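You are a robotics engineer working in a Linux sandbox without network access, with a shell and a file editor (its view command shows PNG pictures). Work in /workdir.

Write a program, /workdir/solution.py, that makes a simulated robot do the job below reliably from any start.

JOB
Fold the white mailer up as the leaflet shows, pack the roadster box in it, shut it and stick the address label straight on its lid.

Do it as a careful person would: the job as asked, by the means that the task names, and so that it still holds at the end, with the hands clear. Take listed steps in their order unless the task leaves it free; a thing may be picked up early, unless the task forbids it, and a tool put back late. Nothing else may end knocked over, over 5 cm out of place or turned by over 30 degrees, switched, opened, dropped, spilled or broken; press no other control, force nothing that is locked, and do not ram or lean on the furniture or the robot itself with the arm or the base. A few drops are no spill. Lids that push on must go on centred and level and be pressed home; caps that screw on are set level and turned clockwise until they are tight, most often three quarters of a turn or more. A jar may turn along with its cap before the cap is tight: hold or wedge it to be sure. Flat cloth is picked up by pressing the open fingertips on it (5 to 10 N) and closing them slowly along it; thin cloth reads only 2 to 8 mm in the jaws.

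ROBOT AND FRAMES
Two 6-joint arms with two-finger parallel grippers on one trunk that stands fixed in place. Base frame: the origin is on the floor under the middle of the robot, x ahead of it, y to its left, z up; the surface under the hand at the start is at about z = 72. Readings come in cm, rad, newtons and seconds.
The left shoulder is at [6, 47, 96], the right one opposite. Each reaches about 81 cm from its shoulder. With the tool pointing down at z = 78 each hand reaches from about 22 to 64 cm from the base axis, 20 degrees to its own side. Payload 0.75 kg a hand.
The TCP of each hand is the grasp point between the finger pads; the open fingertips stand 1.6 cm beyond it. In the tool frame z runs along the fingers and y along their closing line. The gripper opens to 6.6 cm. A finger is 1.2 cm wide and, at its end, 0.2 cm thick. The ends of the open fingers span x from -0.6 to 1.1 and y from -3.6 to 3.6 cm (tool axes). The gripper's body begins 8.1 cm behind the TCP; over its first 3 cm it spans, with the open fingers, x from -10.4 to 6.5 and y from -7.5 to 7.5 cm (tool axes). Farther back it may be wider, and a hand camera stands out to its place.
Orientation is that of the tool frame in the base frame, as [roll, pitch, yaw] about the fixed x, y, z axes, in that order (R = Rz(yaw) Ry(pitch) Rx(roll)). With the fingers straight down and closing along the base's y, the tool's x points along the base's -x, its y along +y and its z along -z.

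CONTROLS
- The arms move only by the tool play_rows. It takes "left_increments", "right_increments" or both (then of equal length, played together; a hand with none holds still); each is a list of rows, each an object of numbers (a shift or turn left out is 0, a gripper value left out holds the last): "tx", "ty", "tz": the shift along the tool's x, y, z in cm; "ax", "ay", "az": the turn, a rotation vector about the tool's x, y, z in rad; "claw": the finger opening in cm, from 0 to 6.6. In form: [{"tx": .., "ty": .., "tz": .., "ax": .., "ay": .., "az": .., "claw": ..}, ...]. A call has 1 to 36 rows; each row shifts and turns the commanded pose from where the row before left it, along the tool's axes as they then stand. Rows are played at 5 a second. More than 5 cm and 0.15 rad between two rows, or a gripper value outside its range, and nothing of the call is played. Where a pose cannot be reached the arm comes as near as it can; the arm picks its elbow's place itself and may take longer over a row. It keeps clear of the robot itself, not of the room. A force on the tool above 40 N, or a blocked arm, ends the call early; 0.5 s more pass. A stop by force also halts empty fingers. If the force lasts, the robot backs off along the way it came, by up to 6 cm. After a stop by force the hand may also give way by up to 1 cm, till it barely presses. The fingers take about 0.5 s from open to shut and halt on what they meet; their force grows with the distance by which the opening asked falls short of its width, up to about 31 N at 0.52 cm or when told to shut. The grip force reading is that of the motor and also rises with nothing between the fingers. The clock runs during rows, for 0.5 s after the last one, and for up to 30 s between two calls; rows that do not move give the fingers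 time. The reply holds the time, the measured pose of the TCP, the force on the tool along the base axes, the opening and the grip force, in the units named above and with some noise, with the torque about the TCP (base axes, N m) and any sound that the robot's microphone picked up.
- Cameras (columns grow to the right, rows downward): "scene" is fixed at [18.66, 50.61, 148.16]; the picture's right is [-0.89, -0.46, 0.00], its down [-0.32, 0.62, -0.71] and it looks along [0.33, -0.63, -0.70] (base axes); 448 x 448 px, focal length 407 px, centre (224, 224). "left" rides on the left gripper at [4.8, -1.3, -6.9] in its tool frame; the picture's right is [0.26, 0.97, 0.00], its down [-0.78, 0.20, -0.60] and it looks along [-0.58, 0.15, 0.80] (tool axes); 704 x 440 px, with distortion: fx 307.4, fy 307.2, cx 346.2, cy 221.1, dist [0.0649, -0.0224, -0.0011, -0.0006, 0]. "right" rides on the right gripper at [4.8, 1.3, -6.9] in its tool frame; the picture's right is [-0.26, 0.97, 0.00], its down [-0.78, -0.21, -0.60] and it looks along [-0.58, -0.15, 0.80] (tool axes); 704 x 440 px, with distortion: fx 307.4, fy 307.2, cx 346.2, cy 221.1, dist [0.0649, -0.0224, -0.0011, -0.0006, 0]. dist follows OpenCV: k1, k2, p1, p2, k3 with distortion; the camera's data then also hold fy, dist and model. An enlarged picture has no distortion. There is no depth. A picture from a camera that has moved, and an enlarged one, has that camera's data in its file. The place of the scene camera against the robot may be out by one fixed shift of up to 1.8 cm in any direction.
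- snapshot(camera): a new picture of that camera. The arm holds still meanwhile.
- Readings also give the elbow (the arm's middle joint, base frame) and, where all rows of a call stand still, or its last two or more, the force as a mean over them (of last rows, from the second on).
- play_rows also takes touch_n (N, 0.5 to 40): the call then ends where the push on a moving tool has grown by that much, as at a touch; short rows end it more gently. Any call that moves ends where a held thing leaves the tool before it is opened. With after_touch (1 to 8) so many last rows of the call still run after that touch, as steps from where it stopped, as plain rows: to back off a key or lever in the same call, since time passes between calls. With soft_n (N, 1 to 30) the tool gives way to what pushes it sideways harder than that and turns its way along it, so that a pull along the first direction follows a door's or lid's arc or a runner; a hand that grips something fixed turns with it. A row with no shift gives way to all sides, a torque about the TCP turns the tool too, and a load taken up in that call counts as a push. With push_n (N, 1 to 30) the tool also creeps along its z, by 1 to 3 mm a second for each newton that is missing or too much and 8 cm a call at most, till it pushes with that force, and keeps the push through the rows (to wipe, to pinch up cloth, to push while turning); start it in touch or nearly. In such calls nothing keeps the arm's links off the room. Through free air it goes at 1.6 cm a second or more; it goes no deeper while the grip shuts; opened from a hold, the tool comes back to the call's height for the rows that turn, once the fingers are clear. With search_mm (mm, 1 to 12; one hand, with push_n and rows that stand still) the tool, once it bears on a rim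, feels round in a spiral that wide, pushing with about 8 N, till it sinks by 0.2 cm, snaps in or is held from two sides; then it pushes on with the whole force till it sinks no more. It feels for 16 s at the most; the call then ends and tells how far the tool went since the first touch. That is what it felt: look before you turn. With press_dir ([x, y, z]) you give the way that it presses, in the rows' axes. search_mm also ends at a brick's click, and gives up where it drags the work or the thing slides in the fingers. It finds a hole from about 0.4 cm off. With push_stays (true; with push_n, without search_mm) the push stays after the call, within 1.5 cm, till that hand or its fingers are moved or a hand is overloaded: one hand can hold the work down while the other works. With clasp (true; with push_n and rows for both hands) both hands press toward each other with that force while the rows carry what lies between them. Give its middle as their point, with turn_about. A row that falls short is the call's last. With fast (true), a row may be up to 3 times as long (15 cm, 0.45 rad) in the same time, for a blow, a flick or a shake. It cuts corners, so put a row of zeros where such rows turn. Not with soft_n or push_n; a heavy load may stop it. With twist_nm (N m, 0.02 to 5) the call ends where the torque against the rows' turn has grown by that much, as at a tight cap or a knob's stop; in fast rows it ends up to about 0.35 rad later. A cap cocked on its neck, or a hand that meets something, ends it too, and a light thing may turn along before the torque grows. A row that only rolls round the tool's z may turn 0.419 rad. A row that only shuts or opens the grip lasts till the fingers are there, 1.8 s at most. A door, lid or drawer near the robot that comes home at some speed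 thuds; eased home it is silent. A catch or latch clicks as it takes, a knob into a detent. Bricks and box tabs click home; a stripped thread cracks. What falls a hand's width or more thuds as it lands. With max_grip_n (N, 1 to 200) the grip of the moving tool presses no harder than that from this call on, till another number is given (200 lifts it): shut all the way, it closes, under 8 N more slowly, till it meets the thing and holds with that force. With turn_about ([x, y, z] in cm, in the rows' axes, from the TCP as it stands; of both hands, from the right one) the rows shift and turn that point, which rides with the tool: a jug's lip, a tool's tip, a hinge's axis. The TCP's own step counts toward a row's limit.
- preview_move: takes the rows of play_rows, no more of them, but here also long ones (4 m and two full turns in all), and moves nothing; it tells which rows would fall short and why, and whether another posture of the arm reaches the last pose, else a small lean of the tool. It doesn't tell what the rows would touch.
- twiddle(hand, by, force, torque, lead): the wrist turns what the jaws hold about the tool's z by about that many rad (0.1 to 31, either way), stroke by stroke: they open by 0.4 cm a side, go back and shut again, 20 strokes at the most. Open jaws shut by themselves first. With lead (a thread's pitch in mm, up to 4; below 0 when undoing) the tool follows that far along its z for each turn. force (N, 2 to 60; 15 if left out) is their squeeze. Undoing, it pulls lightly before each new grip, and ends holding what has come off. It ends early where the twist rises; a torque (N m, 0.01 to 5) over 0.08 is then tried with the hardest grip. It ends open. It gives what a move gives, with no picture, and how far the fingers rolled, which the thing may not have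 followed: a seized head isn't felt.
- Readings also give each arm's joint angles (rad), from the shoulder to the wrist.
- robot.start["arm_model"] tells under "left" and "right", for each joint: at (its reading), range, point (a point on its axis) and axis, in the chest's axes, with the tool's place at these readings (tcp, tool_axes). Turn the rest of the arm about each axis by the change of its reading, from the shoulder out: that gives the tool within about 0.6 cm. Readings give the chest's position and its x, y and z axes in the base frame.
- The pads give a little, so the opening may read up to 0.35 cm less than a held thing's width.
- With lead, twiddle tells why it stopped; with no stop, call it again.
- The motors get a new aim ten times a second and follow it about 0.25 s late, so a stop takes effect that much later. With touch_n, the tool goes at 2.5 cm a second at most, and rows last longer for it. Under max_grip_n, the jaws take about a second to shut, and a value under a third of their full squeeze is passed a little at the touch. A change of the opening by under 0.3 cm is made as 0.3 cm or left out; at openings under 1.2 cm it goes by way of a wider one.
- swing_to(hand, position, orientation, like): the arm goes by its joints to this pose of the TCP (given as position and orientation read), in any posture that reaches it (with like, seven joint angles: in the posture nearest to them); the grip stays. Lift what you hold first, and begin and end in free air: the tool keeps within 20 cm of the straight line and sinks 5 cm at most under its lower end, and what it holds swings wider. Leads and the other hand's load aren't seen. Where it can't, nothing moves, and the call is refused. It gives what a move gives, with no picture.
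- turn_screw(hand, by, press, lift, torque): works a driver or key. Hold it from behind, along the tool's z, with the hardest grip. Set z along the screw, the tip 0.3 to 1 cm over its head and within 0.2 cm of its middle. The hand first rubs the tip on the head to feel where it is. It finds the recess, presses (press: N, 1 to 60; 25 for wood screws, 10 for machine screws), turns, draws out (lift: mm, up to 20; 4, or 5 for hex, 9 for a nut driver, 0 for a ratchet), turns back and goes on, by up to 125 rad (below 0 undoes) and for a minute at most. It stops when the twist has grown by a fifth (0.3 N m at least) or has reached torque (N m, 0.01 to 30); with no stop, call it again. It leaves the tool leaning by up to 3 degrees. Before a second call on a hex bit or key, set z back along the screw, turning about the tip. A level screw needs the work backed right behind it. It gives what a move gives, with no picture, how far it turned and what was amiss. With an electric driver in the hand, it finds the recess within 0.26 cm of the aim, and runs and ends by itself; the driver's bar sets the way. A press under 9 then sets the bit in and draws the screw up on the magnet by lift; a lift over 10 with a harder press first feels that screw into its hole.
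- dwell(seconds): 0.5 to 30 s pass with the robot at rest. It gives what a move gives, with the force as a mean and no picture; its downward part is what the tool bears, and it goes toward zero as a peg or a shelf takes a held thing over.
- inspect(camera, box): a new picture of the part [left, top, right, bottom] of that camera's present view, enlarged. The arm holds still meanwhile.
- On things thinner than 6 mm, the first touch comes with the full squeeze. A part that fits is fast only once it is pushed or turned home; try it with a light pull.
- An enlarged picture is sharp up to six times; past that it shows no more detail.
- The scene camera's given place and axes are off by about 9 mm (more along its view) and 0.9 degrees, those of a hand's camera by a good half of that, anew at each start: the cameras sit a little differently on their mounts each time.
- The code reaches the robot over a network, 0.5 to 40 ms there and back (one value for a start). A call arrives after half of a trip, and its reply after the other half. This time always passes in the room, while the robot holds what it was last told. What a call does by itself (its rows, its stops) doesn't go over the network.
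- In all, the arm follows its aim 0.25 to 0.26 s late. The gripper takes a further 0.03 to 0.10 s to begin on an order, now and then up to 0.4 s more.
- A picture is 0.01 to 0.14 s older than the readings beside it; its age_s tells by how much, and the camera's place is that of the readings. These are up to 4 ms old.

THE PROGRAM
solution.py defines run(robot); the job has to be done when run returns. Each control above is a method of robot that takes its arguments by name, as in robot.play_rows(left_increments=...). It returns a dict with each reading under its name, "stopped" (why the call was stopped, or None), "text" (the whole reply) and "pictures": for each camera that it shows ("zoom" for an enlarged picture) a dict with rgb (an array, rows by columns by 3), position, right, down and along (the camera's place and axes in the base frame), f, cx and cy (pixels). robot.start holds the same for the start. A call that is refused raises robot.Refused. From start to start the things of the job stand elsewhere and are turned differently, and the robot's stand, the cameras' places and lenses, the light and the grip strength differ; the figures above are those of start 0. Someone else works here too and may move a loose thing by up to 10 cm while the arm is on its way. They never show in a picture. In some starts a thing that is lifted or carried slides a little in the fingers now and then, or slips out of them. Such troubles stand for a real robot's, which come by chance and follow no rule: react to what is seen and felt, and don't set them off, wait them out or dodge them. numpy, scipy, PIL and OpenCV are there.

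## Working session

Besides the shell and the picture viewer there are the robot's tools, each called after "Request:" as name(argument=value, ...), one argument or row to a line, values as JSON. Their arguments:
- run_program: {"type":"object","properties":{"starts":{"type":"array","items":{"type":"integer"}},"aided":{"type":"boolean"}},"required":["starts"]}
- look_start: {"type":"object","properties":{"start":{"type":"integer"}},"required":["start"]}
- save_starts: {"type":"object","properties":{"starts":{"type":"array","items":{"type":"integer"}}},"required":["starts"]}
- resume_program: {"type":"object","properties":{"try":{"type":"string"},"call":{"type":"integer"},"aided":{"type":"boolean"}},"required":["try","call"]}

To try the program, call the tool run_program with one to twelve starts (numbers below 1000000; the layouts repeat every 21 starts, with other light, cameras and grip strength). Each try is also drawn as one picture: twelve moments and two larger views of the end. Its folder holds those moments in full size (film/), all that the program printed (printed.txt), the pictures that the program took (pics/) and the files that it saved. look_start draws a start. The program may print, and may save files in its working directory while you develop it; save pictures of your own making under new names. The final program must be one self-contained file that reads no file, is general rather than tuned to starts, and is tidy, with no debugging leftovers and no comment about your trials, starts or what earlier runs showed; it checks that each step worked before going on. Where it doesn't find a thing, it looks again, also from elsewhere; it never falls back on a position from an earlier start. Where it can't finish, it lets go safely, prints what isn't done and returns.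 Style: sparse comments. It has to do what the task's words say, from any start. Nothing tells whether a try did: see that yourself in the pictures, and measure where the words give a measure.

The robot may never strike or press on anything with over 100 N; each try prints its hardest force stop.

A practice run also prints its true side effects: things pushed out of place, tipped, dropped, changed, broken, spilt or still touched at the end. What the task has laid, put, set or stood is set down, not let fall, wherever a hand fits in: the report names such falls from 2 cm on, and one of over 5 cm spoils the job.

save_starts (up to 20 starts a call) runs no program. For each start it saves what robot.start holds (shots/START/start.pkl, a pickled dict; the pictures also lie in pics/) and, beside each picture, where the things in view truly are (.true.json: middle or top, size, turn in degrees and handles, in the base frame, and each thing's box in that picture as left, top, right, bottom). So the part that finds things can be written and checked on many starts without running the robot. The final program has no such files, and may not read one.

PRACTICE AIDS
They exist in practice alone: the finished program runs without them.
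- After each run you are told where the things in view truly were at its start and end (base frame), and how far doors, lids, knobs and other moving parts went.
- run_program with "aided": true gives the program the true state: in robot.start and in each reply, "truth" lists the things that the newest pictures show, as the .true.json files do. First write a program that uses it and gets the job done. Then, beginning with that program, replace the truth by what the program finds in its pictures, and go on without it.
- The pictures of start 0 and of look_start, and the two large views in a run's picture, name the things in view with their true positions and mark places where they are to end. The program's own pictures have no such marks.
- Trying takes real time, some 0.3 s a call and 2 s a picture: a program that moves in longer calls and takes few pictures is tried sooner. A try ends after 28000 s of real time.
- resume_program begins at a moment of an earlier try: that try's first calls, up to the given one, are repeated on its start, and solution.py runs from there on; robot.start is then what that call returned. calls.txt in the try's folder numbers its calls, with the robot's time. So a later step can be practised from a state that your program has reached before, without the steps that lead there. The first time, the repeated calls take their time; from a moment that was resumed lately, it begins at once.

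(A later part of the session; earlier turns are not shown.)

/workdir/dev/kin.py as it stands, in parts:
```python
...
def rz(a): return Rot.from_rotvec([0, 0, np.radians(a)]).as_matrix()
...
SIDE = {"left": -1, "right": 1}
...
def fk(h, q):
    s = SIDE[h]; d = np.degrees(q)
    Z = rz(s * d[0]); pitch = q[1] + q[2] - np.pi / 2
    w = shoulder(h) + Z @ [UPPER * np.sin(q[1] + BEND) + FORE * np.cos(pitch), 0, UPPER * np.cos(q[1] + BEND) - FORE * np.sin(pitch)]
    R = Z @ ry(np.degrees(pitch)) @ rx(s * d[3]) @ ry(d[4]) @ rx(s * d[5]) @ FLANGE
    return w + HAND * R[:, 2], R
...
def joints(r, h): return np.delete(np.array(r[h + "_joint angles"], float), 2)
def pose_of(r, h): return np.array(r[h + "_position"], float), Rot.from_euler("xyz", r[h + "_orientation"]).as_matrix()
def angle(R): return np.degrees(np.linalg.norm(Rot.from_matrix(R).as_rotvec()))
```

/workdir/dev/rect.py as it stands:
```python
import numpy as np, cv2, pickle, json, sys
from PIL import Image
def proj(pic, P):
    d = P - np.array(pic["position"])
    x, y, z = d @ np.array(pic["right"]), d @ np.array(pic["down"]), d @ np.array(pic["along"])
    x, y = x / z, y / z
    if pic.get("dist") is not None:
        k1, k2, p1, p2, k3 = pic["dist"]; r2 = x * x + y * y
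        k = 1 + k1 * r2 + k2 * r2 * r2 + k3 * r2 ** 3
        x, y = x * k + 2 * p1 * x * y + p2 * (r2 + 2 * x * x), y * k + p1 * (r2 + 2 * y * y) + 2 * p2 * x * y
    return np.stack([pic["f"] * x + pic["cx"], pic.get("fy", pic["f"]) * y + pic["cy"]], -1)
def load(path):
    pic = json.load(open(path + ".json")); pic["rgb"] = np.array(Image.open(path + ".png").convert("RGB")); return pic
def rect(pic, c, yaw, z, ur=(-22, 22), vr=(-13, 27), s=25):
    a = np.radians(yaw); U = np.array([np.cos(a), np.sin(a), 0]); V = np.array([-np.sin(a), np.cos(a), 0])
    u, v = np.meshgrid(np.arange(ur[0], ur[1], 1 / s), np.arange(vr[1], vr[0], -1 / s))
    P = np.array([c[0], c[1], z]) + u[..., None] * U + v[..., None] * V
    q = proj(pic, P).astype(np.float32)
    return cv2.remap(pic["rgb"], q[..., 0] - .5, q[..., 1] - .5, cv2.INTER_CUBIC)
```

Request:
run_program(
  starts=[8],
  aided=true,
)

```text
start 8: the program ran to its end; ended at 257 s after 228 calls; force stops 0; side effects: none; picture: runs/006_start8/film.png
truly, at the start (base frame, cm): white mailer middle [37.9, -1.5, 72.1], turned -85.0 degrees; roadster box middle [53.6, 31.9, 73.7], turned 41.0 degrees; white mailer inside top [38.3, -1.5, 72.3], turned -85.0 degrees; address label middle [52.9, -34.6, 79.5], turned -79.0 degrees; white mailer left outer wall middle [36.9, 9.7, 72.1], turned to -0.0 degrees (shut 90.0, open 0.0); white mailer left wall top middle [36.6, 12.4, 72.1], turned to 0.0 degrees (shut 90.0, open 0.0); white mailer left front ear middle [29.4, 8.5, 72.1], turned to -0.0 degrees (shut 90.0, open 0.0); white mailer left inner wall middle [36.4, 15.1, 72.1], turned to 0.0 degrees (shut 90.0, open 0.0); white mailer left back ear middle [44.4, 9.9, 72.1], turned to 0.0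 degrees (shut 90.0, open 0.0); white mailer right front ear middle [31.3, -12.9, 72.1], turned to -0.0 degrees (shut 90.0, open 0.0); white mailer front wall middle [30.3, -2.2, 72.1], turned to 0.0 degrees (shut 90.0, open 0.0); white mailer right outer wall middle [38.9, -12.7, 72.1], turned to -0.0 degrees (shut 90.0, open 0.0); white mailer right wall top middle [39.1, -15.4, 72.1], turned to 0.0 degrees (shut 90.0, open 0.0); white mailer right inner wall middle [39.4, -18.1, 72.1], turned to 0.0 degrees (shut 90.0, open 0.0); white mailer back wall middle [45.5, -0.8, 72.1], turned to -0.0 degrees (shut 90.0, open 0.0); white mailer left lid wing middle [52.2, 9.2, 72.1], turned to 0.0 degrees (shut 90.0, open 0.0)
truly, at the end (base frame, cm): white mailer middle [37.9, -1.5, 72.1], turned -85.0 degrees; roadster box middle [53.6, 31.9, 73.7], turned 41.0 degrees; white mailer inside top [38.3, -1.5, 72.3], turned -85.0 degrees; address label middle [52.9, -34.6, 79.5], turned -79.0 degrees; white mailer left inner wall middle [36.4, 15.1, 72.1], turned to 0.0 degrees (shut 90.0, open 0.0); white mailer left wall top middle [36.6, 12.4, 72.1], turned to 0.0 degrees (shut 90.0, open 0.0); white mailer left outer wall middle [36.9, 9.7, 72.1], turned to -0.0 degrees (shut 90.0, open 0.0); white mailer left front ear middle [29.4, 8.5, 72.1], turned to -0.0 degrees (shut 90.0, open 0.0); white mailer left back ear middle [44.4, 9.9, 72.1], turned to 0.0 degrees (shut 90.0, open 0.0); white mailer left lid wing middle [52.2, 9.2, 72.1], turned to 0.0 degrees (shut 90.0, open 0.0); white mailer front wall middle [30.3, -2.2, 72.1], turned to 0.0 degrees (shut 90.0, open 0.0); white mailer back wall middle [45.5, -0.8, 72.1], turned to -0.0 degrees (shut 90.0, open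 0.0); white mailer right inner wall middle [39.4, -18.1, 72.1], turned to 0.0 degrees (shut 90.0, open 0.0); label feeder middle [57.1, -33.7, 75.7], turned -79.0 degrees; white mailer right wall top middle [39.1, -15.4, 72.1], turned to 0.0 degrees (shut 90.0, open 0.0); white mailer right front ear middle [31.3, -12.9, 72.1], turned to -0.0 degrees (shut 90.0, open 0.0)
truly, parts that move: white mailer left outer wall turns from 90 (shut) to 0 (open) degrees: -0 at the start, -0 to -0 on the way, -0 at the end; white mailer left wall top turns from 90 (shut) to 0 (open) degrees: 0 at the start, 0 to 0 on the way, 0 at the end; white mailer left front ear turns from 90 (shut) to 0 (open) degrees: -0 at the start, -0 to -0 on the way, -0 at the end; white mailer left inner wall turns from 90 (shut) to 0 (open) degrees: 0 at the start, 0 to 0 on the way, 0 at the end; white mailer left back ear turns from 90 (shut) to 0 (open) degrees: 0 at the start, 0 to 0 on the way, 0 at the end; white mailer right front ear turns from 90 (shut) to 0 (open) degrees: -0 at the start, -0 to -0 on the way, -0 at the end; white mailer front wall turns from 90 (shut) to 0 (open) degrees: 0 at the start, 0 to 0 on the way, 0 at the end; white mailer right outer wall turns from 90 (shut) to 0 (open) degrees: -0 at the start, -0 to -0 on the way, -0 at the end
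True
True
```

```bash
cd /workdir/dev; python3 -c "
from kin import *
st,log=pickle.load(open('../runs/006_start8/log.pkl','rb'))
np.set_printoptions(precision=1,sign='+')
prev={h:joints(st,h) for h in SIDE}
for n,e in enumerate(log):
    h=e['h']; qs=[prev[h]]+e['qs']; prev[h]=qs[-1]
    if n<22 or n>80: print(h[0],np.degrees(qs[-1]).round(0),'dq',np.degrees(qs[-1]-qs[-2]),'err',np.degrees(joints(e['r'],h)-qs[-1]), np.degrees(joints(e['r2'],h)-joints(e['r'],h)), round(e['r']['t'],1), len(e['qs']))
W=Image.new('RGB',(352*5,220*4))
pics=[e['pic'] for e in log if 'pic' in e]
for n,p in enumerate(pics[::2][:20]): W.paste(Image.fromarray(p['rgb']).resize((352,220)),((n%5)*352,(n//5)*220))
W.save('../v/a.png')
"
```

```text
l [ +16.  -19. +121.   -0.  +78.  +16.] dq [-6.5 -2.9 +2.3 +0.  +0.5 -6.5] err [+0.  +0.8 -0.3 +0.5 -0.6 -0.3] [-0.3 -0.1 +0.2 +0.  +0.  -0.2] 2.4 9
r [+64. +32. +90. -20. +45. +87.] dq [+2.1 +4.5 -0.6 -5.5 -5.2 +8.3] err [-0.1 -0.9 +0.1 +0.2 +0.4 -0.5] [+0.  +0.2 +0.  -0.2 -0.1 +0.2] 5.2 6
r [+63. +31. +94. -21. +42. +87.] dq [-1.1 -0.6 +3.3 -1.4 -2.9 +0.2] err [+0.1 -0.1 -0.6 +0.1 +0.5 +0. ] [+0.  +0.  +0.1 +0.  -0.2 +0. ] 7.0 1
r [ +34.  +30. +104.  +76.  +47.  +15.] dq [-2.7 +1.4 +0.3 +7.2 +4.6 -4.1] err [+0.4 -0.7 -0.5 -0.4 -0.4 +0.4] [-0.1 +0.  +0.1 +0.4 +0.2 -0.1] 10.4 9
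r [ +35.  +31. +102.  +73.  +46.  +19.] dq [+0.5 +0.7 -2.  -3.4 -0.6 +3.8] err [-0.2 -0.7 +0.7 +1.  +0.2 -0.7] [+0.1 +0.1 -0.3 -0.6 +0.  +0.6] 12.2 1
r [+32. +34. +95. +58. +54.  +6.] dq [-0.5 +0.6 -1.8 -3.6 +1.6 -3.5] err [+0.2 -0.6 +0.4 +0.4 +0.  +0.5] [+0.  +0.  -0.1 -0.1 +0.  +0. ] 14.6 4
r [+32. +33. +96. +59. +53.  +5.] dq [-0.5 -0.6 +1.1 +1.7 -0.1 -1. ] err [+0.4 +0.  -0.7 -0.6 +0.3 +0.6] [+0.  +0.  +0.1 +0.  +0.  +0. ] 16.4 1
r [ +63.  +39.  +63.   -7.  +60. +124.] dq [ +3.   +4.6 -10.2  -5.2  +9.4 +10.3] err [-0.2 -0.7 +0.6 +0.2 -0.5 -0.5] [+0.1 +0.3 -0.5 -0.6 +0.5 +0.6] 19.6 8
r [ +63.  +38.  +66.   -8.  +57. +125.] dq [+0.2 -1.6 +3.  -1.6 -3.  +0.7] err [-0.2 +1.3 -0.9 +0.3 +0.6 -0.6] [+0.  -0.1 +0.2 +0.  -0.1 +0. ] 21.5 1
r [+61. +54. +47. -10. +87. +62.] dq [+0.3 +1.9 -1.9 -1.7 +2.7 -6.2] err [-0.3 -0.5 +0.3 +0.2 -0.1 +0.3] [+0.1 +0.2 -0.3 -0.2 +0.2 -0.2] 24.9 9
r [+62. +56. +42. -11. +92. +62.] dq [+0.4 +1.9 -4.2 -1.3 +4.6 -0.2] err [-0.2 -0.3 +0.1 +0.  +0.2 +0.1] [+0.  +0.1 -0.3 +0.  +0.2 +0. ] 26.7 1
r [+32. +32. +87. +42. +64. -10.] dq [-4.  +0.6 +0.8 +7.  +3.3 -9.9] err [+0.3 +1.5 -0.9 -0.5 -0.1 +0.6] [+0.  -0.1 +0.1 +0.2 +0.1 -0.1] 29.9 8
r [+32. +35. +83. +40. +67.  -7.] dq [-0.1 +2.6 -3.9 -1.6 +2.9 +3.1] err [+0.1 -0.5 +0.1 +0.2 +0.2 -0.1] [+0.  +0.1 -0.1 -0.1 +0.1 +0.1] 31.7 1
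r [+62. +46. +63. -22. +82. -18.] dq [+2.4 +0.7 +0.2 -4.9 +0.1 -1.7] err [-0.2 -0.6 -0.5 +0.2 +0.3 -0. ] [+0.1 +0.1 +0.  -0.3 +0.  -0.1] 35.7 12
r [+61. +47. +62. -20. +83. -18.] dq [-0.3 +0.9 -1.1 +2.2 +0.6 +0.6] err [+0.1 -0.5 +0.1 -0.5 -0.1 -0.2] [+0.  +0.1 -0.1 +0.  +0.1 +0. ] 37.5 1
r [+57. +35. +83.  +4. +60. +45.] dq [-0.1 -1.5 +3.  +1.5 -3.7 +5.7] err [+0.1 +1.9 -0.9 -0.2 +0.7 -0.4] [+0.  -0.2 +0.4 +0.  -0.4 +0.2] 41.4 11
r [+57. +34. +85.  +4. +58. +45.] dq [+0.3 -1.  +2.3 +0.  -2.  -0.2] err [-0.2 +2.  -0.8 -0.2 +0.7 -0.1] [+0.  -0.1 +0.2 +0.  -0.1 +0. ] 43.3 1
r [ +55.  +14. +109.   +2.  +38.  +39.] dq [-0.7 -6.4 +7.1 -0.3 -6.  -2.2] err [+0.3 +1.6 -1.  -0.4 +0.9 +0.7] [+0.  -0.2 +0.4 +0.  -0.2 -0.2] 45.5 3
r [ +55.  +13. +109.   +2.  +38.  +39.] dq [-0.4 -0.2 +0.4 +0.3 -0.  -0.6] err [+0.3 +1.4 -0.7 -0.6 +0.5 +0.5] [+0.  -0.1 +0.  +0.  +0.  +0. ] 47.3 1
r [+72. +51. +52. -21. +87. +28.] dq [ +2.   +7.2 -11.6  -2.6  +8.3  -4.2] err [-0.2 -0.7 +0.5 +0.  -0.2 -0. ] [+0.  +0.5 -0.7 -0.2 +0.4 -0.2] 50.3 7
r [+72. +54. +46. -21. +88. +28.] dq [-0.4 +3.5 -5.6 -0.6 +1.3 -0.7] err [+0.1 -0.2 -0.2 -0.1 +0.2 -0.1] [+0.  +0.1 -0.1 -0.2 +0.1 +0. ] 52.2 1
r [+72. +39. +68. -26. +89.  +8.] dq [+0.2 -3.5 +4.8 -1.2 +0.5 -4.9] err [-0.1 +2.3 -0.9 -0.3 +0.2 +0.3] [+0.1 -0.2 +0.1 +0.  +0.1 -0.2] 54.8 4
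l [+35. +47. +57. +21. +86. -72.] dq [ -3.8  +5.9 -10.5  +3.9 +10.5  -5.3] err [+0.1 -1.1 +1.4 -0.1 -0.9 +0.2] [+0.  +0.2 -0.4 +0.3 +0.3 -0.1] 229.9 5
l [+35. +46. +59. +22. +85. -71.] dq [+0.1 -0.9 +1.9 +0.5 -0.5 +1.9] err [+0.  +0.1 -0.5 +0.2 -0.  -0.5] [+0.  +0.  +0.3 +0.  +0.  +0.1] 231.8 1
l [+43. +28. +89. +27. +64. -20.] dq [+1.5 -2.3 +3.4 +0.3 -2.8 +7.9] err [-0.2 +1.5 -0.2 +0.1 -0.  -0.5] [+0.2 -0.2 +0.2 +0.  -0.2 +0.3] 234.8 7
l [+43. +30. +88. +26. +65. -20.] dq [+0.2 +1.6 -1.6 -0.4 +0.9 -0.6] err [-0.  -0.4 +0.8 +0.2 -0.7 +0.2] [+0.  +0.  -0.3 -0.1 +0.5 +0. ] 236.6 1
l [+32. +62. +49. +45. +86. +30.] dq [-1.  +3.7 -4.7 +2.4 +1.5 +6.5] err [+0.3 -0.9 +1.1 +0.1 -0.4 -0.5] [+0.  +0.  -0.1 +0.1 +0.  +0. ] 240.0 9
l [+32. +62. +49. +44. +86. +30.] dq [-0.2 -0.8 -0.3 -1.1 +0.1 -0.3] err [+0.2 -0.1 +0.9 +0.7 -0.5 -0.2] [+0.  +0.  +0.  -0.1 +0.  +0. ] 241.9 1
l [+60. +53. +46.  -7. +78. +85.] dq [+3.5 +2.8 -6.2 -6.7 +5.1 +6.7] err [-0.  -1.3 +1.7 +0.1 -1.  -0. ] [+0.  +0.1 -0.2 -0.3 +0.2 +0.2] 245.1 8
l [+60. +52. +47.  -5. +74. +82.] dq [+0.1 -0.4 +1.1 +1.2 -3.3 -2.3] err [+0.  -0.7 +0.4 -0.3 +0.  +0.3] [+0.  +0.  +0.  +0.  -0.2 +0. ] 247.0 1
l [+30. +42. +66. +36. +94. -10.] dq [-2.3 +1.9 -2.7 +1.3 +6.4 -6.4] err [+0.2 -1.  +1.  -0.  -0.6 +0.3] [+0.  +0.1 -0.2 +0.  +0.3 -0.1] 250.6 10
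l [+29. +46. +63. +38. +95. -11.] dq [-0.8 +3.2 -3.6 +2.  +1.6 -0.9] err [+0.2 -1.  +1.  -0.  -0.3 -0.1] [+0.  +0.3 -0.4 +0.1 +0.1 +0. ] 252.4 1
l [ +40.   +0. +111.   -0.  +69.  +40.] dq [+2.5 -4.  +3.3 -6.1 +0.2 +9.1] err [-0.4 +0.6 +0.1 +0.8 -0.4 -0.8] [+0.1 -0.2 +0.2 -0.3 +0.  +0.4] 255.6 8
```

View /workdir/v/a.png

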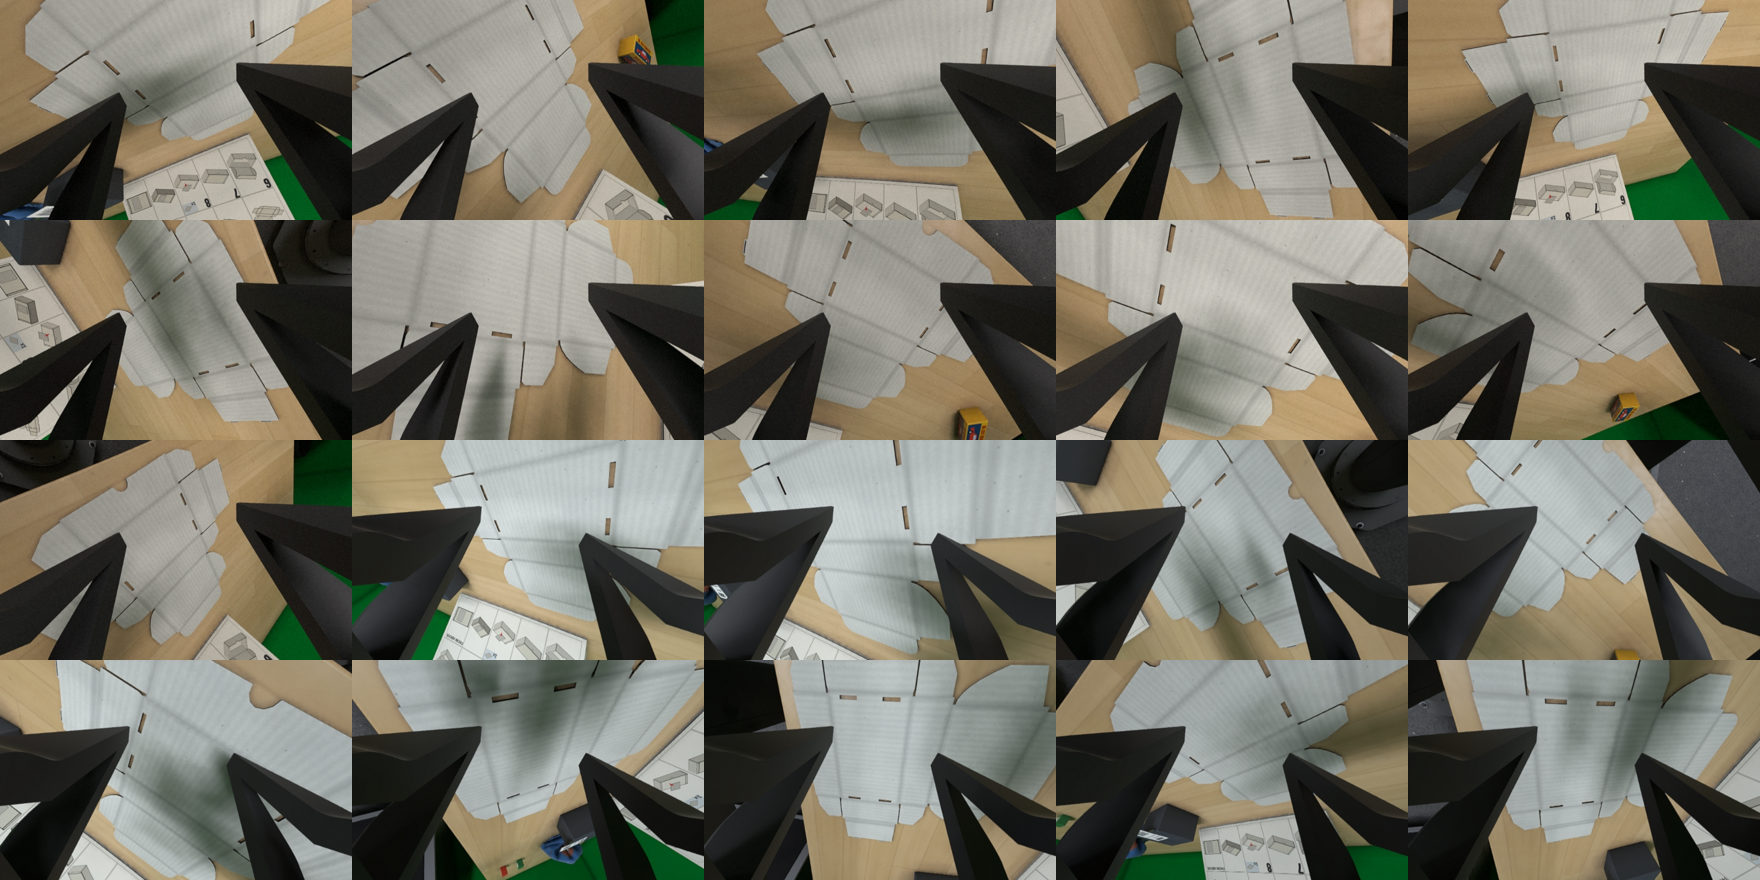

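```bash
cd /workdir/dev; cat > t1.py <<'EOF'
from kin import *
from rect import *
# truth geometry averaged
acc={}
for i in range(20):
    T={}
    for c in ['scene','left','right']:
        for t in json.load(open(f'../shots/{i}/pics/000_{c}.true.json'))['things']: T[t['name']]=t
    m=T['white mailer']; a=np.radians(m['yaw']); U=np.array([np.cos(a),np.sin(a)]);V=np.array([-np.sin(a),np.cos(a)])
    for n,t in T.items():
        if 'pivot' in t:
            f=lambda p:[abs((np.array(p[:2])-m['centre'][:2])@U),(np.array(p[:2])-m['centre'][:2])@V]
            acc.setdefault(n.replace('left ','').replace('right ',''),[]).append(f(t['pivot'])+f(t['centre'])+(f(t['handles'][0]) if 'handles' in t else []))
for n,v in acc.items(): print(n,len(v),np.mean(v,0))
pic=load('../runs/002_start8/pics/006_zoom')
im=rect(pic,[37.9,-1.5],-85,72.3,vr=(-15,27))
src=np.float32([[371,703],[371,838],[771,695],[771,831],[109,660],[1038,875],[424,173],[700,166]])
A,_=cv2.estimateAffinePartial2D(src[:4],np.float32([[-8.1,2.7],[-8.1,-2.7],[8.1,2.7],[8.1,-2.7]])*[40,-40]+[100,1020])
out=cv2.warpAffine(im,A,(900,1460),flags=cv2.INTER_CUBIC)
for u in range(0,20):
    cv2.line(out,(u*40+100,0),(u*40+100,1460),(255,0,0) if u%5==0 else (0,120,255),1)
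for v in range(-10,26):
    cv2.line(out,(0,1020-v*40),(900,1020-v*40),(255,0,0) if v%5==0 else (0,120,255),1)
Image.fromarray(out).save('../v/a.png')
EOF
python3 t1.py
```

```text
white mailer front ear 22 [ 8.5  -7.71 10.76 -7.5  12.53 -7.11]
white mailer outer wall 30 [ 8.83  0.   11.24  0.01]
white mailer wall top 30 [13.63  0.   13.98  0.  ]
white mailer inner wall 32 [14.31  0.   16.65  0.01 18.24 -0.  ]
white mailer back ear 28 [ 8.48  7.73 10.74  7.52 12.54  7.12]
white mailer front wall 15 [ 0.04 -5.26  0.05 -7.63]
white mailer back wall 18 [0.04 5.26 0.05 7.66]
white mailer lid wing 22 [ 7.71 15.    9.41 15.27 10.8  16.42]
white mailer lid 14 [ 0.05 10.07  0.06 15.16]
white mailer tuck flap 10 [ 0.07 20.22  0.08 22.29  0.1  23.54]
```

View /workdir/v/a.png

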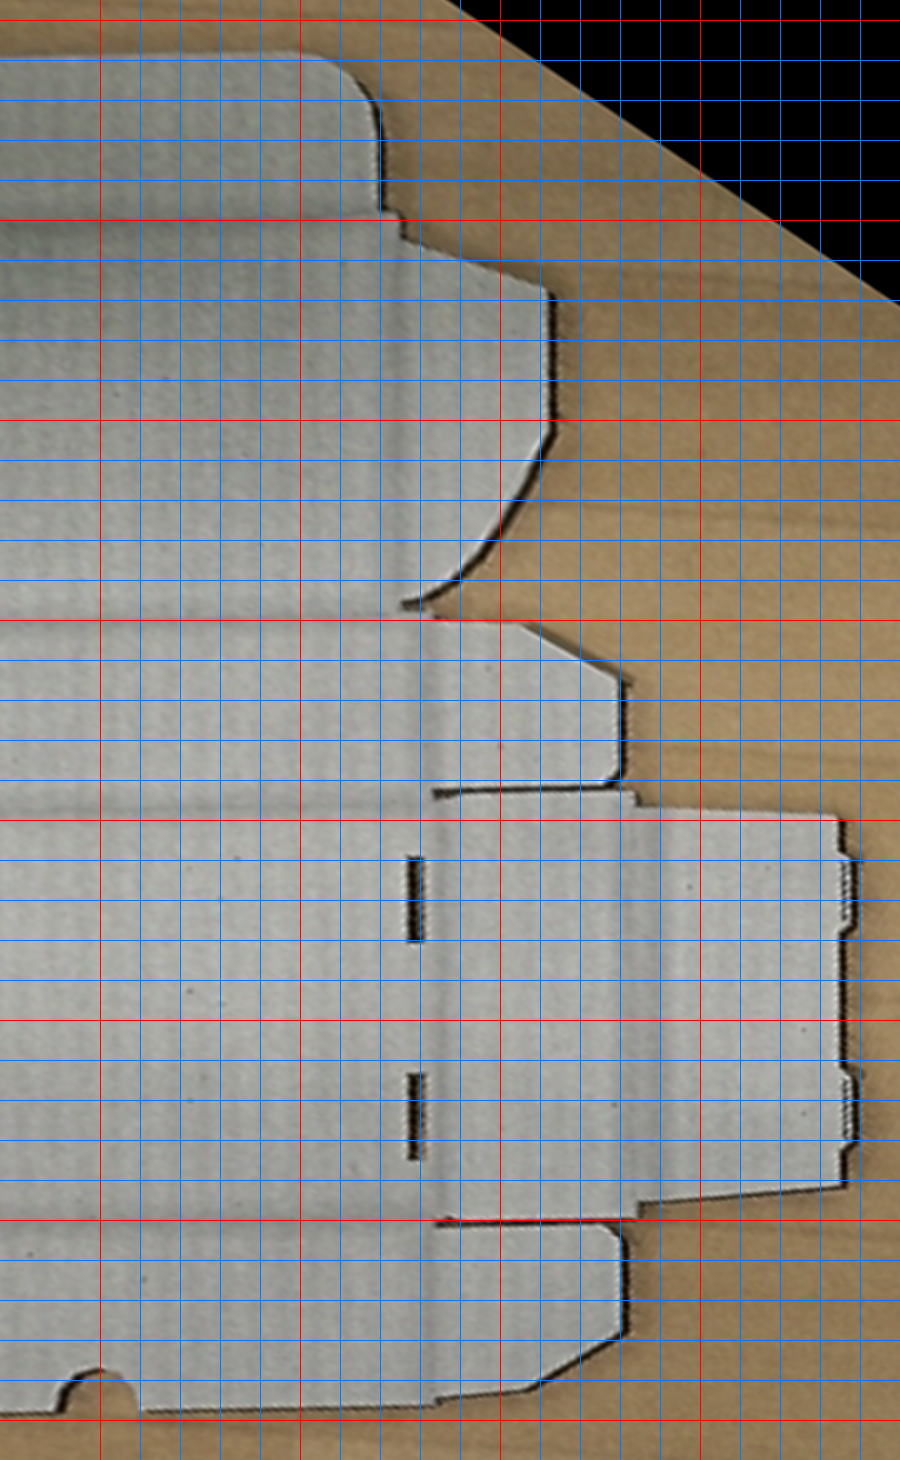

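```bash
cd /workdir/dev; cat > t2.py <<'EOF'
from kin import *
from rect import *
from scipy.optimize import least_squares
from scipy.ndimage import map_coordinates, gaussian_filter
HALF=np.array([(0,-9.0),(.5,-9.13),(.87,-9.5),(1,-10.0),(8.5,-10.0),(8.5,-9.85),(10.8,-9.65),(13.1,-8.2),(13.1,-5.85),(12.7,-5.45),(8.5,-5.45),(8.5,-5.3),(13.6,-5.3),(13.6,-4.9),(18.7,-4.6),(18.7,-3.65),(19,-3.45),(19,-1.85),(18.7,-1.65),
(18.7,1.65),(19,1.85),(19,3.45),(18.7,3.65),(18.7,4.6),(13.6,4.9),(13.6,5.3),(8.5,5.3),(8.5,5.45),(12.7,5.45),(13.1,5.85),(13.1,8.2),(10.8,9.65),(8.5,9.85),(8.5,10.07),(7.7,10.07),(7.7,10.4),(8.5,10.6),(9.2,11.1),(9.8,11.9),(11.3,14.7),(11.3,18.2),(7.7,19.5),(7.7,20.2),(7.1,20.2),(7.1,22.3),(6.85,23.3),(6.1,24.05),(5.1,24.3),(0,24.3)])
SLOT=np.array([(7.85,1.6),(7.85,3.7),(8.3,3.7),(8.3,1.6),(7.85,1.6)])
def samples(H,S,step=.25):
    P=[];N=[];I=[];k=0
    for poly,flips in ((H,[(1,1),(-1,1)]),(S,[(1,1),(-1,1),(1,-1),(-1,-1)])):
        for a,b in zip(poly[:-1],poly[1:]):
            L=np.linalg.norm(b-a); d=(b-a)/L; n=np.array([d[1],-d[0]])
            if L>.5:
              for t in np.arange(.15,L-.149,step):
                for f in flips: P.append((a+d*t)*f);N.append(n*f);I.append((k,t/L))
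            k+=1
    return np.c_[np.array(P),np.zeros(len(P))],np.c_[np.array(N),np.zeros(len(P))],np.array(I)
def cam_in(pic,M):
    c=dict(pic); R,t=M
    c['position']=R.T@(pic['position']-t)
    for k in('right','down','along'): c[k]=R.T@pic[k]
    return c
def moved(c,x):
    c=dict(c);R=Rot.from_rotvec(x[3:]).as_matrix();c['position']=c['position']+x[:3]
    for k in('right','down','along'): c[k]=R@c[k]
    return c
def edges(c,P,N,rng,B,dark):
    q=proj(c,P); n=proj(c,P+.05*N)-q; sc=np.linalg.norm(n,axis=1); n/=sc[:,None]
    t=proj(c,P+.05*np.c_[-N[:,1],N[:,0],N[:,2]])-q; m=np.c_[t[:,1],-t[:,0]]; m/=np.linalg.norm(m,axis=1)[:,None]; m*=np.sign((m*n).sum(1))[:,None]
    s=np.arange(-rng,rng+.1,.5); xy=q[:,None]+s[None,:,None]*m[:,None]-.5
    v=map_coordinates(B,[xy[...,1],xy[...,0]],order=1,mode='nearest')
    g=(v[:,:-2]-v[:,2:]); j=g[:,1:-1].argmax(1)+1; i=np.arange(len(j))
    a,b,d=g[i,j-1],g[i,j],g[i,j+1]; off=s[j+1]+.25*np.clip((a-d)/(a-2*b+d-1e-9),-1,1)
    e=q+off[:,None]*m
    ok=(b>6)&(e[:,0]>3)&(e[:,0]<700)&(e[:,1]>3)&(e[:,1]<436)&((P-c['position'])@c['along']>3)
    ok[ok]&=~dark[e[ok,1].astype(int),e[ok,0].astype(int)]
    return e,m,ok,(m*n).sum(1)*sc/.05
def fit(c,P,N):
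    B=c['rgb'][...,2].astype(float)
    dark=cv2.dilate(cv2.morphologyEx((c['rgb'].max(2)<65).astype('u1'),cv2.MORPH_OPEN,np.ones((7,7))),np.ones((11,11)))>0
    Bs=gaussian_filter(B,.7)
    for rng in (35,25,15,10,6,4,3,3):
        e,m,ok,sc=edges(c,P,N,rng,Bs,dark)
        r=least_squares(lambda x:((proj(moved(c,x),P[ok])-e[ok])*m[ok]).sum(1),np.zeros(6),loss='cauchy',f_scale=rng/6)
        c=moved(c,r.x)
    res=((e-proj(c,P))*m).sum(1)
    return c,res,ok,sc
if __name__=='__main__':
    st,log=pickle.load(open('../runs/006_start8/log.pkl','rb'))
    M=(rz(-84.85),np.array([37.9,-1.5,72.3]))
    P,N,I=samples(HALF,SLOT)
    out=[];D=[]
    for e in log:
        if 'pic' not in e: continue
        c0=cam_in(e['pic'],M); c,res,ok,sc=fit(c0,P,N)
        R0=np.c_[c0['right'],c0['down'],c0['along']];R1=np.c_[c['right'],c['down'],c['along']]
        print(e['h'][0],ok.sum(),np.median(abs(res[ok])).round(2),M[0]@(c['position']-c0['position']),M[0]@np.degrees(Rot.from_matrix(R1@R0.T).as_rotvec()),end=' | ' if len(out)%2==0 else '\n')
        out.append((e,c0,c,np.median(abs(res[ok]))))
        if out[-1][3]<.6: D.append(np.where(ok,res/sc,np.nan))
    D=np.array(D); A=np.r_[HALF[:-1],SLOT[:-1]];Bq=np.r_[HALF[1:],SLOT[1:]]
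    for k in np.unique(I[:,0]).astype(int):
        print(A[k],Bq[k],[np.nanmedian(D[:,(I[:,0]==k)&((I[:,1]>=.5)==b)]).round(2).item() for b in (0,1)],end='; ')
    pickle.dump(out,open('fit.pkl','wb'))
EOF
python3 -W ignore t2.py
```

```text
r 390 0.31 [ 1.3  -1.09 -0.7 ] [-1.    1.26  1.5 ] | r 530 0.47 [ 0.43 -0.   -0.62] [ 1.46 -1.05  0.85]
r 414 0.37 [ 0.71 -0.08 -0.69] [ 1.65 -0.4   1.5 ] | r 451 0.4 [ 0.52 -1.16 -0.89] [-0.16  0.84  1.99]
r 343 0.3 [ 1.22 -1.09 -0.37] [-0.21  2.48  1.76] | r 421 0.36 [ 0.71  0.01 -0.65] [1.52 0.19 1.59]
r 473 0.54 [ 1.24 -0.14 -0.5 ] [-1.47  2.39  0.98] | r 449 0.41 [ 1.17 -0.78 -0.61] [0.08 1.81 1.66]
r 486 0.29 [ 1.34 -0.59 -0.76] [-0.43  1.22  1.56] | r 438 0.33 [ 1.59 -0.77 -0.33] [-1.24  2.4   1.47]
r 557 0.46 [ 1.67 -0.48 -0.44] [-1.58  2.7   0.89] | r 443 0.33 [ 1.18 -0.71 -0.93] [-0.76  0.6   1.3 ]
r 230 0.51 [ 0.47 -0.03 -0.85] [ 0.94 -1.52  0.63] | r 263 0.42 [ 0.4   0.42 -0.67] [-0.18 -0.89  0.79]
r 398 0.33 [ 1.05 -0.54 -0.64] [0.56 2.01 2.14] | r 291 0.4 [ 0.59  0.06 -0.67] [-0.4   1.41  1.41]
r 309 0.32 [ 1.18 -0.6  -0.51] [0.08 2.23 1.79] | r 488 0.34 [ 1.05  0.07 -0.6 ] [-0.43  1.24  1.37]
r 338 0.38 [ 1.1  -0.03 -0.45] [-0.44  1.37  1.54] | r 286 0.29 [ 1.24 -0.91 -0.39] [0.24 2.52 1.73]
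r 597 0.41 [ 0.81 -0.12 -0.84] [ 0.81 -0.08  1.35] | r 250 0.24 [ 1.26  0.14 -0.23] [-1.21  1.81  1.78]
l 384 0.33 [-0.96 -1.27 -0.88] [ 3.48 -3.77 -3.78] | l 325 0.31 [-1.06 -1.43 -0.54] [ 5.75 -4.33 -1.92]
l 333 0.38 [-1.05 -1.18 -0.82] [ 4.51 -2.9  -4.08] | l 261 0.36 [-1.21 -1.11 -0.19] [ 3.54 -5.83 -1.63]
l 417 0.28 [-1.12 -1.33 -0.92] [ 2.68 -4.07 -4.01] | l 378 0.33 [-0.69 -1.13 -0.1 ] [ 4.09 -4.46 -3.28]
l 415 0.51 [-0.65 -2.07 -1.67] [ 6.   -3.94 -1.23] | l 344 0.45 [-1.09 -1.22 -0.63] [ 5.64 -3.37 -3.07]
l 319 0.36 [-0.93 -1.3  -0.72] [ 2.22 -4.06 -3.72] | l 374 0.38 [-0.6 -1.2 -1.2] [ 3.37 -4.45 -3.47]
l 398 0.32 [-0.75 -1.69 -0.06] [ 1.99 -3.62 -4.91] | l 424 0.4 [-0.7  -1.14 -1.23] [ 3.14 -5.02 -2.03]
l 456 0.51 [-0.93 -1.34 -0.13] [ 4.73 -5.36 -1.18] | l 426 0.39 [-0.68 -1.32 -0.95] [ 2.71 -4.84 -3.03]
l 396 0.39 [-0.71 -1.43 -0.57] [ 2.94 -4.46 -3.62] | l 286 0.24 [-0.62 -1.52 -0.58] [ 2.43 -4.4  -3.9 ]
l 460 0.4 [-0.69 -1.46 -0.19] [ 2.79 -5.1  -3.4 ] | l 543 0.45 [-0.71 -1.17 -0.06] [ 5.67 -4.15 -2.38]
l 428 0.35 [-0.78 -1.17 -0.75] [ 4.56 -4.16 -3.3 ] | l 241 0.37 [-0.69 -1.63 -1.56] [ 5.5  -2.17 -3.38]
l 361 0.36 [-0.3  -1.34 -0.82] [ 2.53 -5.54 -1.7 ] | l 497 0.58 [-0.5 -1.7 -0.8] [ 6.32 -2.69 -2.85]
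[ 0. -9.] [ 0.5  -9.13] [-0.09, nan]; [ 0.5  -9.13] [ 0.87 -9.5 ] [-0.08, nan]; [ 0.87 -9.5 ] [  1. -10.] [-0.08, nan]; [  1. -10.] [  8.5 -10. ] [-0.01, -0.01]; [ 8.5  -9.85] [10.8  -9.65] [-0.06, -0.04]; [10.8  -9.65] [13.1 -8.2] [-0.05, -0.02]; [13.1 -8.2] [13.1  -5.85] [0.05, 0.06]; [13.1  -5.85] [12.7  -5.45] [0.02, 0.0]; [12.7  -5.45] [ 8.5  -5.45] [-0.05, -0.07]; [ 8.5 -5.3] [13.6 -5.3] [0.02, 0.01]; [13.6 -4.9] [18.7 -4.6] [0.01, -0.0]; [18.7 -4.6] [18.7  -3.65] [-0.04, -0.04]; [19.   -3.45] [19.   -1.85] [-0.24, -0.24]; [18.7  -1.65] [18.7   1.65] [-0.02, -0.01]; [19.    1.85] [19.    3.45] [-0.22, -0.22]; [18.7   3.65] [18.7  4.6] [0.01, -0.0]; [18.7  4.6] [13.6  4.9] [0.01, 0.01]; [13.6  5.3] [8.5 5.3] [0.0, -0.01]; [8.5  5.45] [12.7   5.45] [-0.05, -0.07]; [12.7   5.45] [13.1   5.85] [0.01, 0.03]; [13.1   5.85] [13.1  8.2] [0.09, 0.09]; [13.1  8.2] [10.8   9.65] [0.0, -0.04]; [10.8   9.65] [8.5  9.85] [-0.07, -0.1]; [ 8.5  10.07] [ 7.7  10.07] [-0.11, -0.1]; [ 7.7 10.4] [ 8.5 10.6] [0.15, 0.14]; [ 8.5 10.6] [ 9.2 11.1] [0.11, 0.11]; [ 9.2 11.1] [ 9.8 11.9] [0.12, 0.15]; [ 9.8 11.9] [11.3 14.7] [0.19, 0.22]; [11.3 14.7] [11.3 18.2] [0.17, 0.18]; [11.3 18.2] [ 7.7 19.5] [-0.01, -0.04]; [ 7.7 19.5] [ 7.7 20.2] [0.0, -0.0]; [ 7.7 20.2] [ 7.1 20.2] [-0.11, -0.11]; [ 7.1 20.2] [ 7.1 22.3] [0.08, 0.08]; [ 7.1 22.3] [ 6.85 23.3 ] [0.06, 0.06]; [ 6.85 23.3 ] [ 6.1  24.05] [0.01, -0.01]; [ 6.1  24.05] [ 5.1 24.3] [0.0, 0.02]; [ 5.1 24.3] [ 0.  24.3] [0.01, -0.0]; [7.85 1.6 ] [7.85 3.7 ] [-0.0, 0.0]; [8.3 3.7] [8.3 1.6] [-0.0, -0.0]; 
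```

```bash
cd /workdir/dev; cat > t3.py <<'EOF'
from t2 import *
import t2
t2.HALF=HALF=np.array([(0,-8.92),(.54,-9.06),(.93,-9.46),(1.08,-10.0),(8.5,-10.0),(8.5,-9.8),(10.8,-9.62),(13.17,-8.17),(13.17,-5.87),(12.75,-5.5),(8.5,-5.5),(8.5,-5.3),(13.6,-5.3),(13.6,-4.9),(18.68,-4.6),(18.68,4.6),(13.6,4.9),(13.6,5.3),(8.5,5.3),(8.5,5.5),(12.75,5.5),(13.17,5.87),(13.17,8.17),(10.8,9.6),(8.5,9.78),(8.5,10.0),(7.7,10.0),(7.7,10.26),(8.55,10.48),(9.28,11.02),(9.93,11.82),(11.48,14.6),(11.48,18.13),(7.7,19.47),(7.7,20.1),(7.18,20.1),(7.18,22.3),(6.9,23.32),(6.1,24.05),(5.1,24.3),(0,24.3)])
P,N,I=samples(HALF,SLOT)
out=pickle.load(open('fit.pkl','rb'))
M=(rz(-84.85),np.array([37.9,-1.5,72.3]))
D=[]
for e,c0,c,_ in out:
    c,res,ok,sc=fit(c,P,N)
    D.append((e,M[0]@c['position']+M[1],M[0]@np.c_[c['right'],c['down'],c['along']]))
pickle.dump(D,open('fit2.pkl','wb'))
EOF
python3 -W ignore t3.py
cat > t4.py <<'EOF'
from kin import *
from scipy.optimize import least_squares
D=pickle.load(open('fit2.pkl','rb'))
for h in SIDE:
    d=[x for x in D if x[0]['h']==h]
    rows=[]
    for e,pc,Rc in d:
        p,R=pose_of(e['r2'],h); c=e['pic']; Rn=np.c_[c['right'],c['down'],c['along']]
        rows.append((R.T@(c['position']-p),Rot.from_matrix(R.T@Rn).as_rotvec()))
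    cp=np.mean([r[0] for r in rows],0); cR=Rot.from_rotvec(np.mean([r[1] for r in rows],0)).as_matrix()
    print(h,cp,np.std([r[0] for r in rows],0), cR.round(4).tolist())
    def torque(q):
        # gravity torque of a unit mass at tool centre about each joint
        T=[]
        p0,R0=fk(h,q); z0=(p0-12*R0[:,2])[2]
        for j in range(6):
            dq=np.zeros(6);dq[j]=1e-4;p1,R1=fk(h,q+dq);T.append(-((p1-12*R1[:,2])[2]-z0)/1e-4)
        return np.array(T)
    TQ=[torque(joints(e['r2'],h)) for e,_,_ in d]
    for name,mask in dict(off=[1,0,0,0,0,0],offcam=[1,1,0,0,0,0],tool=[0,0,0,0,0,1],toolcam=[0,1,0,0,0,0],sag=[1,1,1,0,0,0],back=[1,1,0,1,0,0],base=[1,1,0,0,1,0],all=[1,1,1,1,1,0]).items():
        mask=np.repeat(mask,6).astype(bool)
        def f(y):
            x=np.zeros(36);x[mask]=y; r=[]
            for (e,pc,Rc),tq in zip(d,TQ):
                q=joints(e['r2'],h); s=np.sign(e['qs'][-1]-q)
                p,R=fk(h,q+np.radians(x[:6]+x[12:18]*tq/30+x[18:24]*s))
                B=Rot.from_rotvec(np.radians(x[27:30])).as_matrix(); p=B@(p-[35,0,72])+[35,0,72]+x[24:27];R=B@R
                p=p+x[30:33];R=Rot.from_rotvec(np.radians(x[33:36])).as_matrix()@R
                pm=p+R@(cp+x[6:9]);Rm=R@Rot.from_rotvec(np.radians(x[9:12])).as_matrix()@cR
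                r.append(np.r_[pc+Rc@cR.T@(-cp+[0,0,1.6])-(pm+Rm@cR.T@(-cp+[0,0,1.6])),np.degrees(Rot.from_matrix(Rc@Rm.T).as_rotvec())*.3])
            return np.r_[np.ravel(r),y*.03]
        r=least_squares(f,np.zeros(mask.sum()),loss='soft_l1',f_scale=.2); E=r.fun[:6*len(d)].reshape(-1,6)/[1,1,1,.3,.3,.3]
        print(name,'rms',E.std(0),'x',r.x)
    for e,pc,Rc in d[:10]:
        p,R=pose_of(e['r2'],h); Rt=Rc@cR.T; print('   tcp err',pc-Rt@cp-p,'tool-frame',R.T@(pc-Rt@cp-p),np.degrees(Rot.from_matrix(R.T@Rt).as_rotvec()))
EOF
python3 t4.py
```

```text
left [ 4.87 -1.26 -7.02] [0.04 0.1  0.03] [[0.2552, -0.7755, -0.5775], [0.9669, 0.2046, 0.1526], [-0.0002, -0.5973, 0.802]]
off rms [0.42 0.21 0.21 0.41 0.22 0.16] x [ 2.82  1.23 -1.57 -6.39 -0.37  2.51]
offcam rms [0.07 0.08 0.13 0.37 0.23 0.15] x [ 2.54  0.58 -0.72 -6.38 -0.56  1.14 -0.35 -0.61  0.26 -0.19  0.13 -1.07]
tool rms [0.4  0.38 0.47 1.31 0.79 1.03] x [-0.58 -0.88 -0.7   3.67 -4.35 -3.  ]
toolcam rms [0.37 0.45 0.62 2.75 2.28 1.46] x [ 0.01 -0.69  1.03 -3.51 -0.06  3.18]
sag rms [0.06 0.07 0.1  0.3  0.28 0.19] x [ 2.57  1.38 -2.02 -6.58 -0.6   1.18 -0.33 -0.63  0.2  -0.09  0.2  -1.12 -0.   -0.42  1.34 -1.43  1.5   0.  ]
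back rms [0.07 0.08 0.11 0.38 0.22 0.15] x [ 2.56  0.65 -0.82 -6.42 -0.55  1.16 -0.34 -0.61  0.22 -0.15  0.13 -1.09 -0.03 -0.03 -0.09  0.01 -0.04  0.01]
base rms [0.05 0.04 0.07 0.14 0.13 0.12] x [ 1.44  0.62 -0.49 -5.93 -0.56  0.87 -0.36 -0.52  0.09  0.1   0.34 -0.82 -0.56 -0.6  -0.06  0.37 -0.78 -0.65]
all rms [0.04 0.04 0.07 0.14 0.14 0.12] x [ 1.43  1.26 -1.34 -5.91 -0.67  0.86 -0.35 -0.52  0.1   0.11  0.38 -0.8  -0.   -0.15  0.99  1.13  0.24  0.   -0.01  0.01  0.02 -0.01 -0.    0.01 -0.49 -0.73  0.35  0.08 -0.98 -0.64]
   tcp err [-0.84 -1.22 -0.75] tool-frame [ 0.57 -0.92  1.26] [-3.63 -0.22  5.21]
   tcp err [-0.74 -0.72 -1.03] tool-frame [-0.33 -0.3   1.39] [-6.53  3.67 -0.28]
   tcp err [-1.06 -0.91 -0.94] tool-frame [ 0.7  -0.5   1.45] [-5.15  1.28  4.11]
   tcp err [-0.69 -0.67 -0.52] tool-frame [-0.8  -0.44  0.6 ] [-3.89  5.4   2.28]
   tcp err [-0.6  -1.12 -0.73] tool-frame [0.88 0.09 1.17] [-0.73 -2.27  5.86]
   tcp err [-0.73 -0.71 -0.61] tool-frame [-0.71 -0.53  0.8 ] [-2.48  4.96  4.06]
   tcp err [-0.17 -0.79 -1.68] tool-frame [-0.42 -0.38  1.77] [-2.42 -6.33  0.58]
   tcp err [-1.11 -0.71 -1.14] tool-frame [ 0.39 -0.4   1.65] [-5.81  3.74  2.09]
   tcp err [-0.51 -1.27 -0.39] tool-frame [ 0.87 -0.76  0.83] [-0.96 -2.53  5.57]
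   tcp err [-0.01 -0.87 -0.83] tool-frame [ 0.13 -0.59  1.04] [-2.31 -4.39  4.23]
right [ 4.81  1.27 -6.93] [0.03 0.03 0.01] [[-0.256, -0.7753, -0.5774], [0.9667, -0.2051, -0.1532], [0.0003, -0.5974, 0.8019]]
off rms [0.34 0.4  0.22 0.41 0.15 0.19] x [-1.23  1.59 -1.48  0.98  1.27 -3.22]
offcam rms [0.09 0.08 0.08 0.22 0.19 0.2 ] x [-0.86 -0.28 -0.04  1.12  0.98 -1.46 -0.64 -0.6   0.92 -0.19  0.55 -1.42]
tool rms [0.25 0.45 0.14 0.98 1.18 0.38] x [ 0.82 -0.28 -0.66 -0.06  1.27  1.44]
toolcam rms [0.21 0.29 0.26 0.57 0.51 0.38] x [-0.72 -0.9   0.62 -0.84  1.13 -1.63]
sag rms [0.09 0.07 0.08 0.26 0.17 0.16] x [-0.87  0.28 -0.08  1.13  1.01 -1.49 -0.61 -0.6   0.86 -0.21  0.51 -1.45 -0.   -0.25 -0.08 -1.33 -0.1   0.  ]
back rms [0.08 0.08 0.07 0.23 0.21 0.19] x [-0.89 -0.24 -0.05  1.1   1.05 -1.49 -0.62 -0.59  0.93 -0.2   0.54 -1.45  0.01 -0.04 -0.05  0.02  0.06 -0.11]
base rms [0.07 0.07 0.07 0.14 0.14 0.13] x [-0.46 -0.58  0.65  1.17  0.74 -1.32 -0.55 -0.59  0.94 -0.41  0.4  -1.28  0.53 -0.02  0.07 -0.18 -0.02 -0.01]
all rms [0.06 0.06 0.07 0.14 0.18 0.11] x [-0.5   0.44 -0.    1.16  0.62 -1.36 -0.55 -0.59  0.99 -0.42  0.45 -1.32 -0.   -0.2   0.7   1.07 -0.08  0.    0.02 -0.03 -0.03  0.05  0.04 -0.    0.63  0.14  0.76  0.25 -0.35 -0.05]
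   tcp err [ 1.18 -1.03 -0.82] tool-frame [-1.06 -0.98  1.02] [ 0.72  1.31 -1.52]
   tcp err [ 0.5   0.22 -0.51] tool-frame [-0.59  0.14  0.44] [-1.02  0.84 -1.55]
   tcp err [ 0.57  0.15 -0.59] tool-frame [-0.72 -0.11  0.41] [-1.27  0.96 -1.68]
   tcp err [ 0.51 -1.12 -0.99] tool-frame [-1.28 -0.44  0.81] [ 0.86  0.97 -1.7 ]
   tcp err [ 0.96 -1.04 -0.57] tool-frame [-0.9  -0.89  0.85] [-0.11  2.07 -2.3 ]
   tcp err [ 0.55  0.28 -0.5 ] tool-frame [-0.65 -0.24  0.38] [-1.3   0.64 -1.56]
   tcp err [ 0.92 -0.23 -0.71] tool-frame [-0.11 -0.69  0.95] [-1.82  1.29 -2.02]
   tcp err [ 0.89 -0.63 -0.74] tool-frame [-0.78 -0.82  0.68] [-0.38  1.89 -1.54]
   tcp err [ 1.1  -0.49 -0.93] tool-frame [-0.71 -0.97  0.94] [-0.24  1.55 -1.18]
   tcp err [ 1.29 -0.71 -0.63] tool-frame [-0.35 -1.07  1.14] [-0.82  1.78 -2.24]
```

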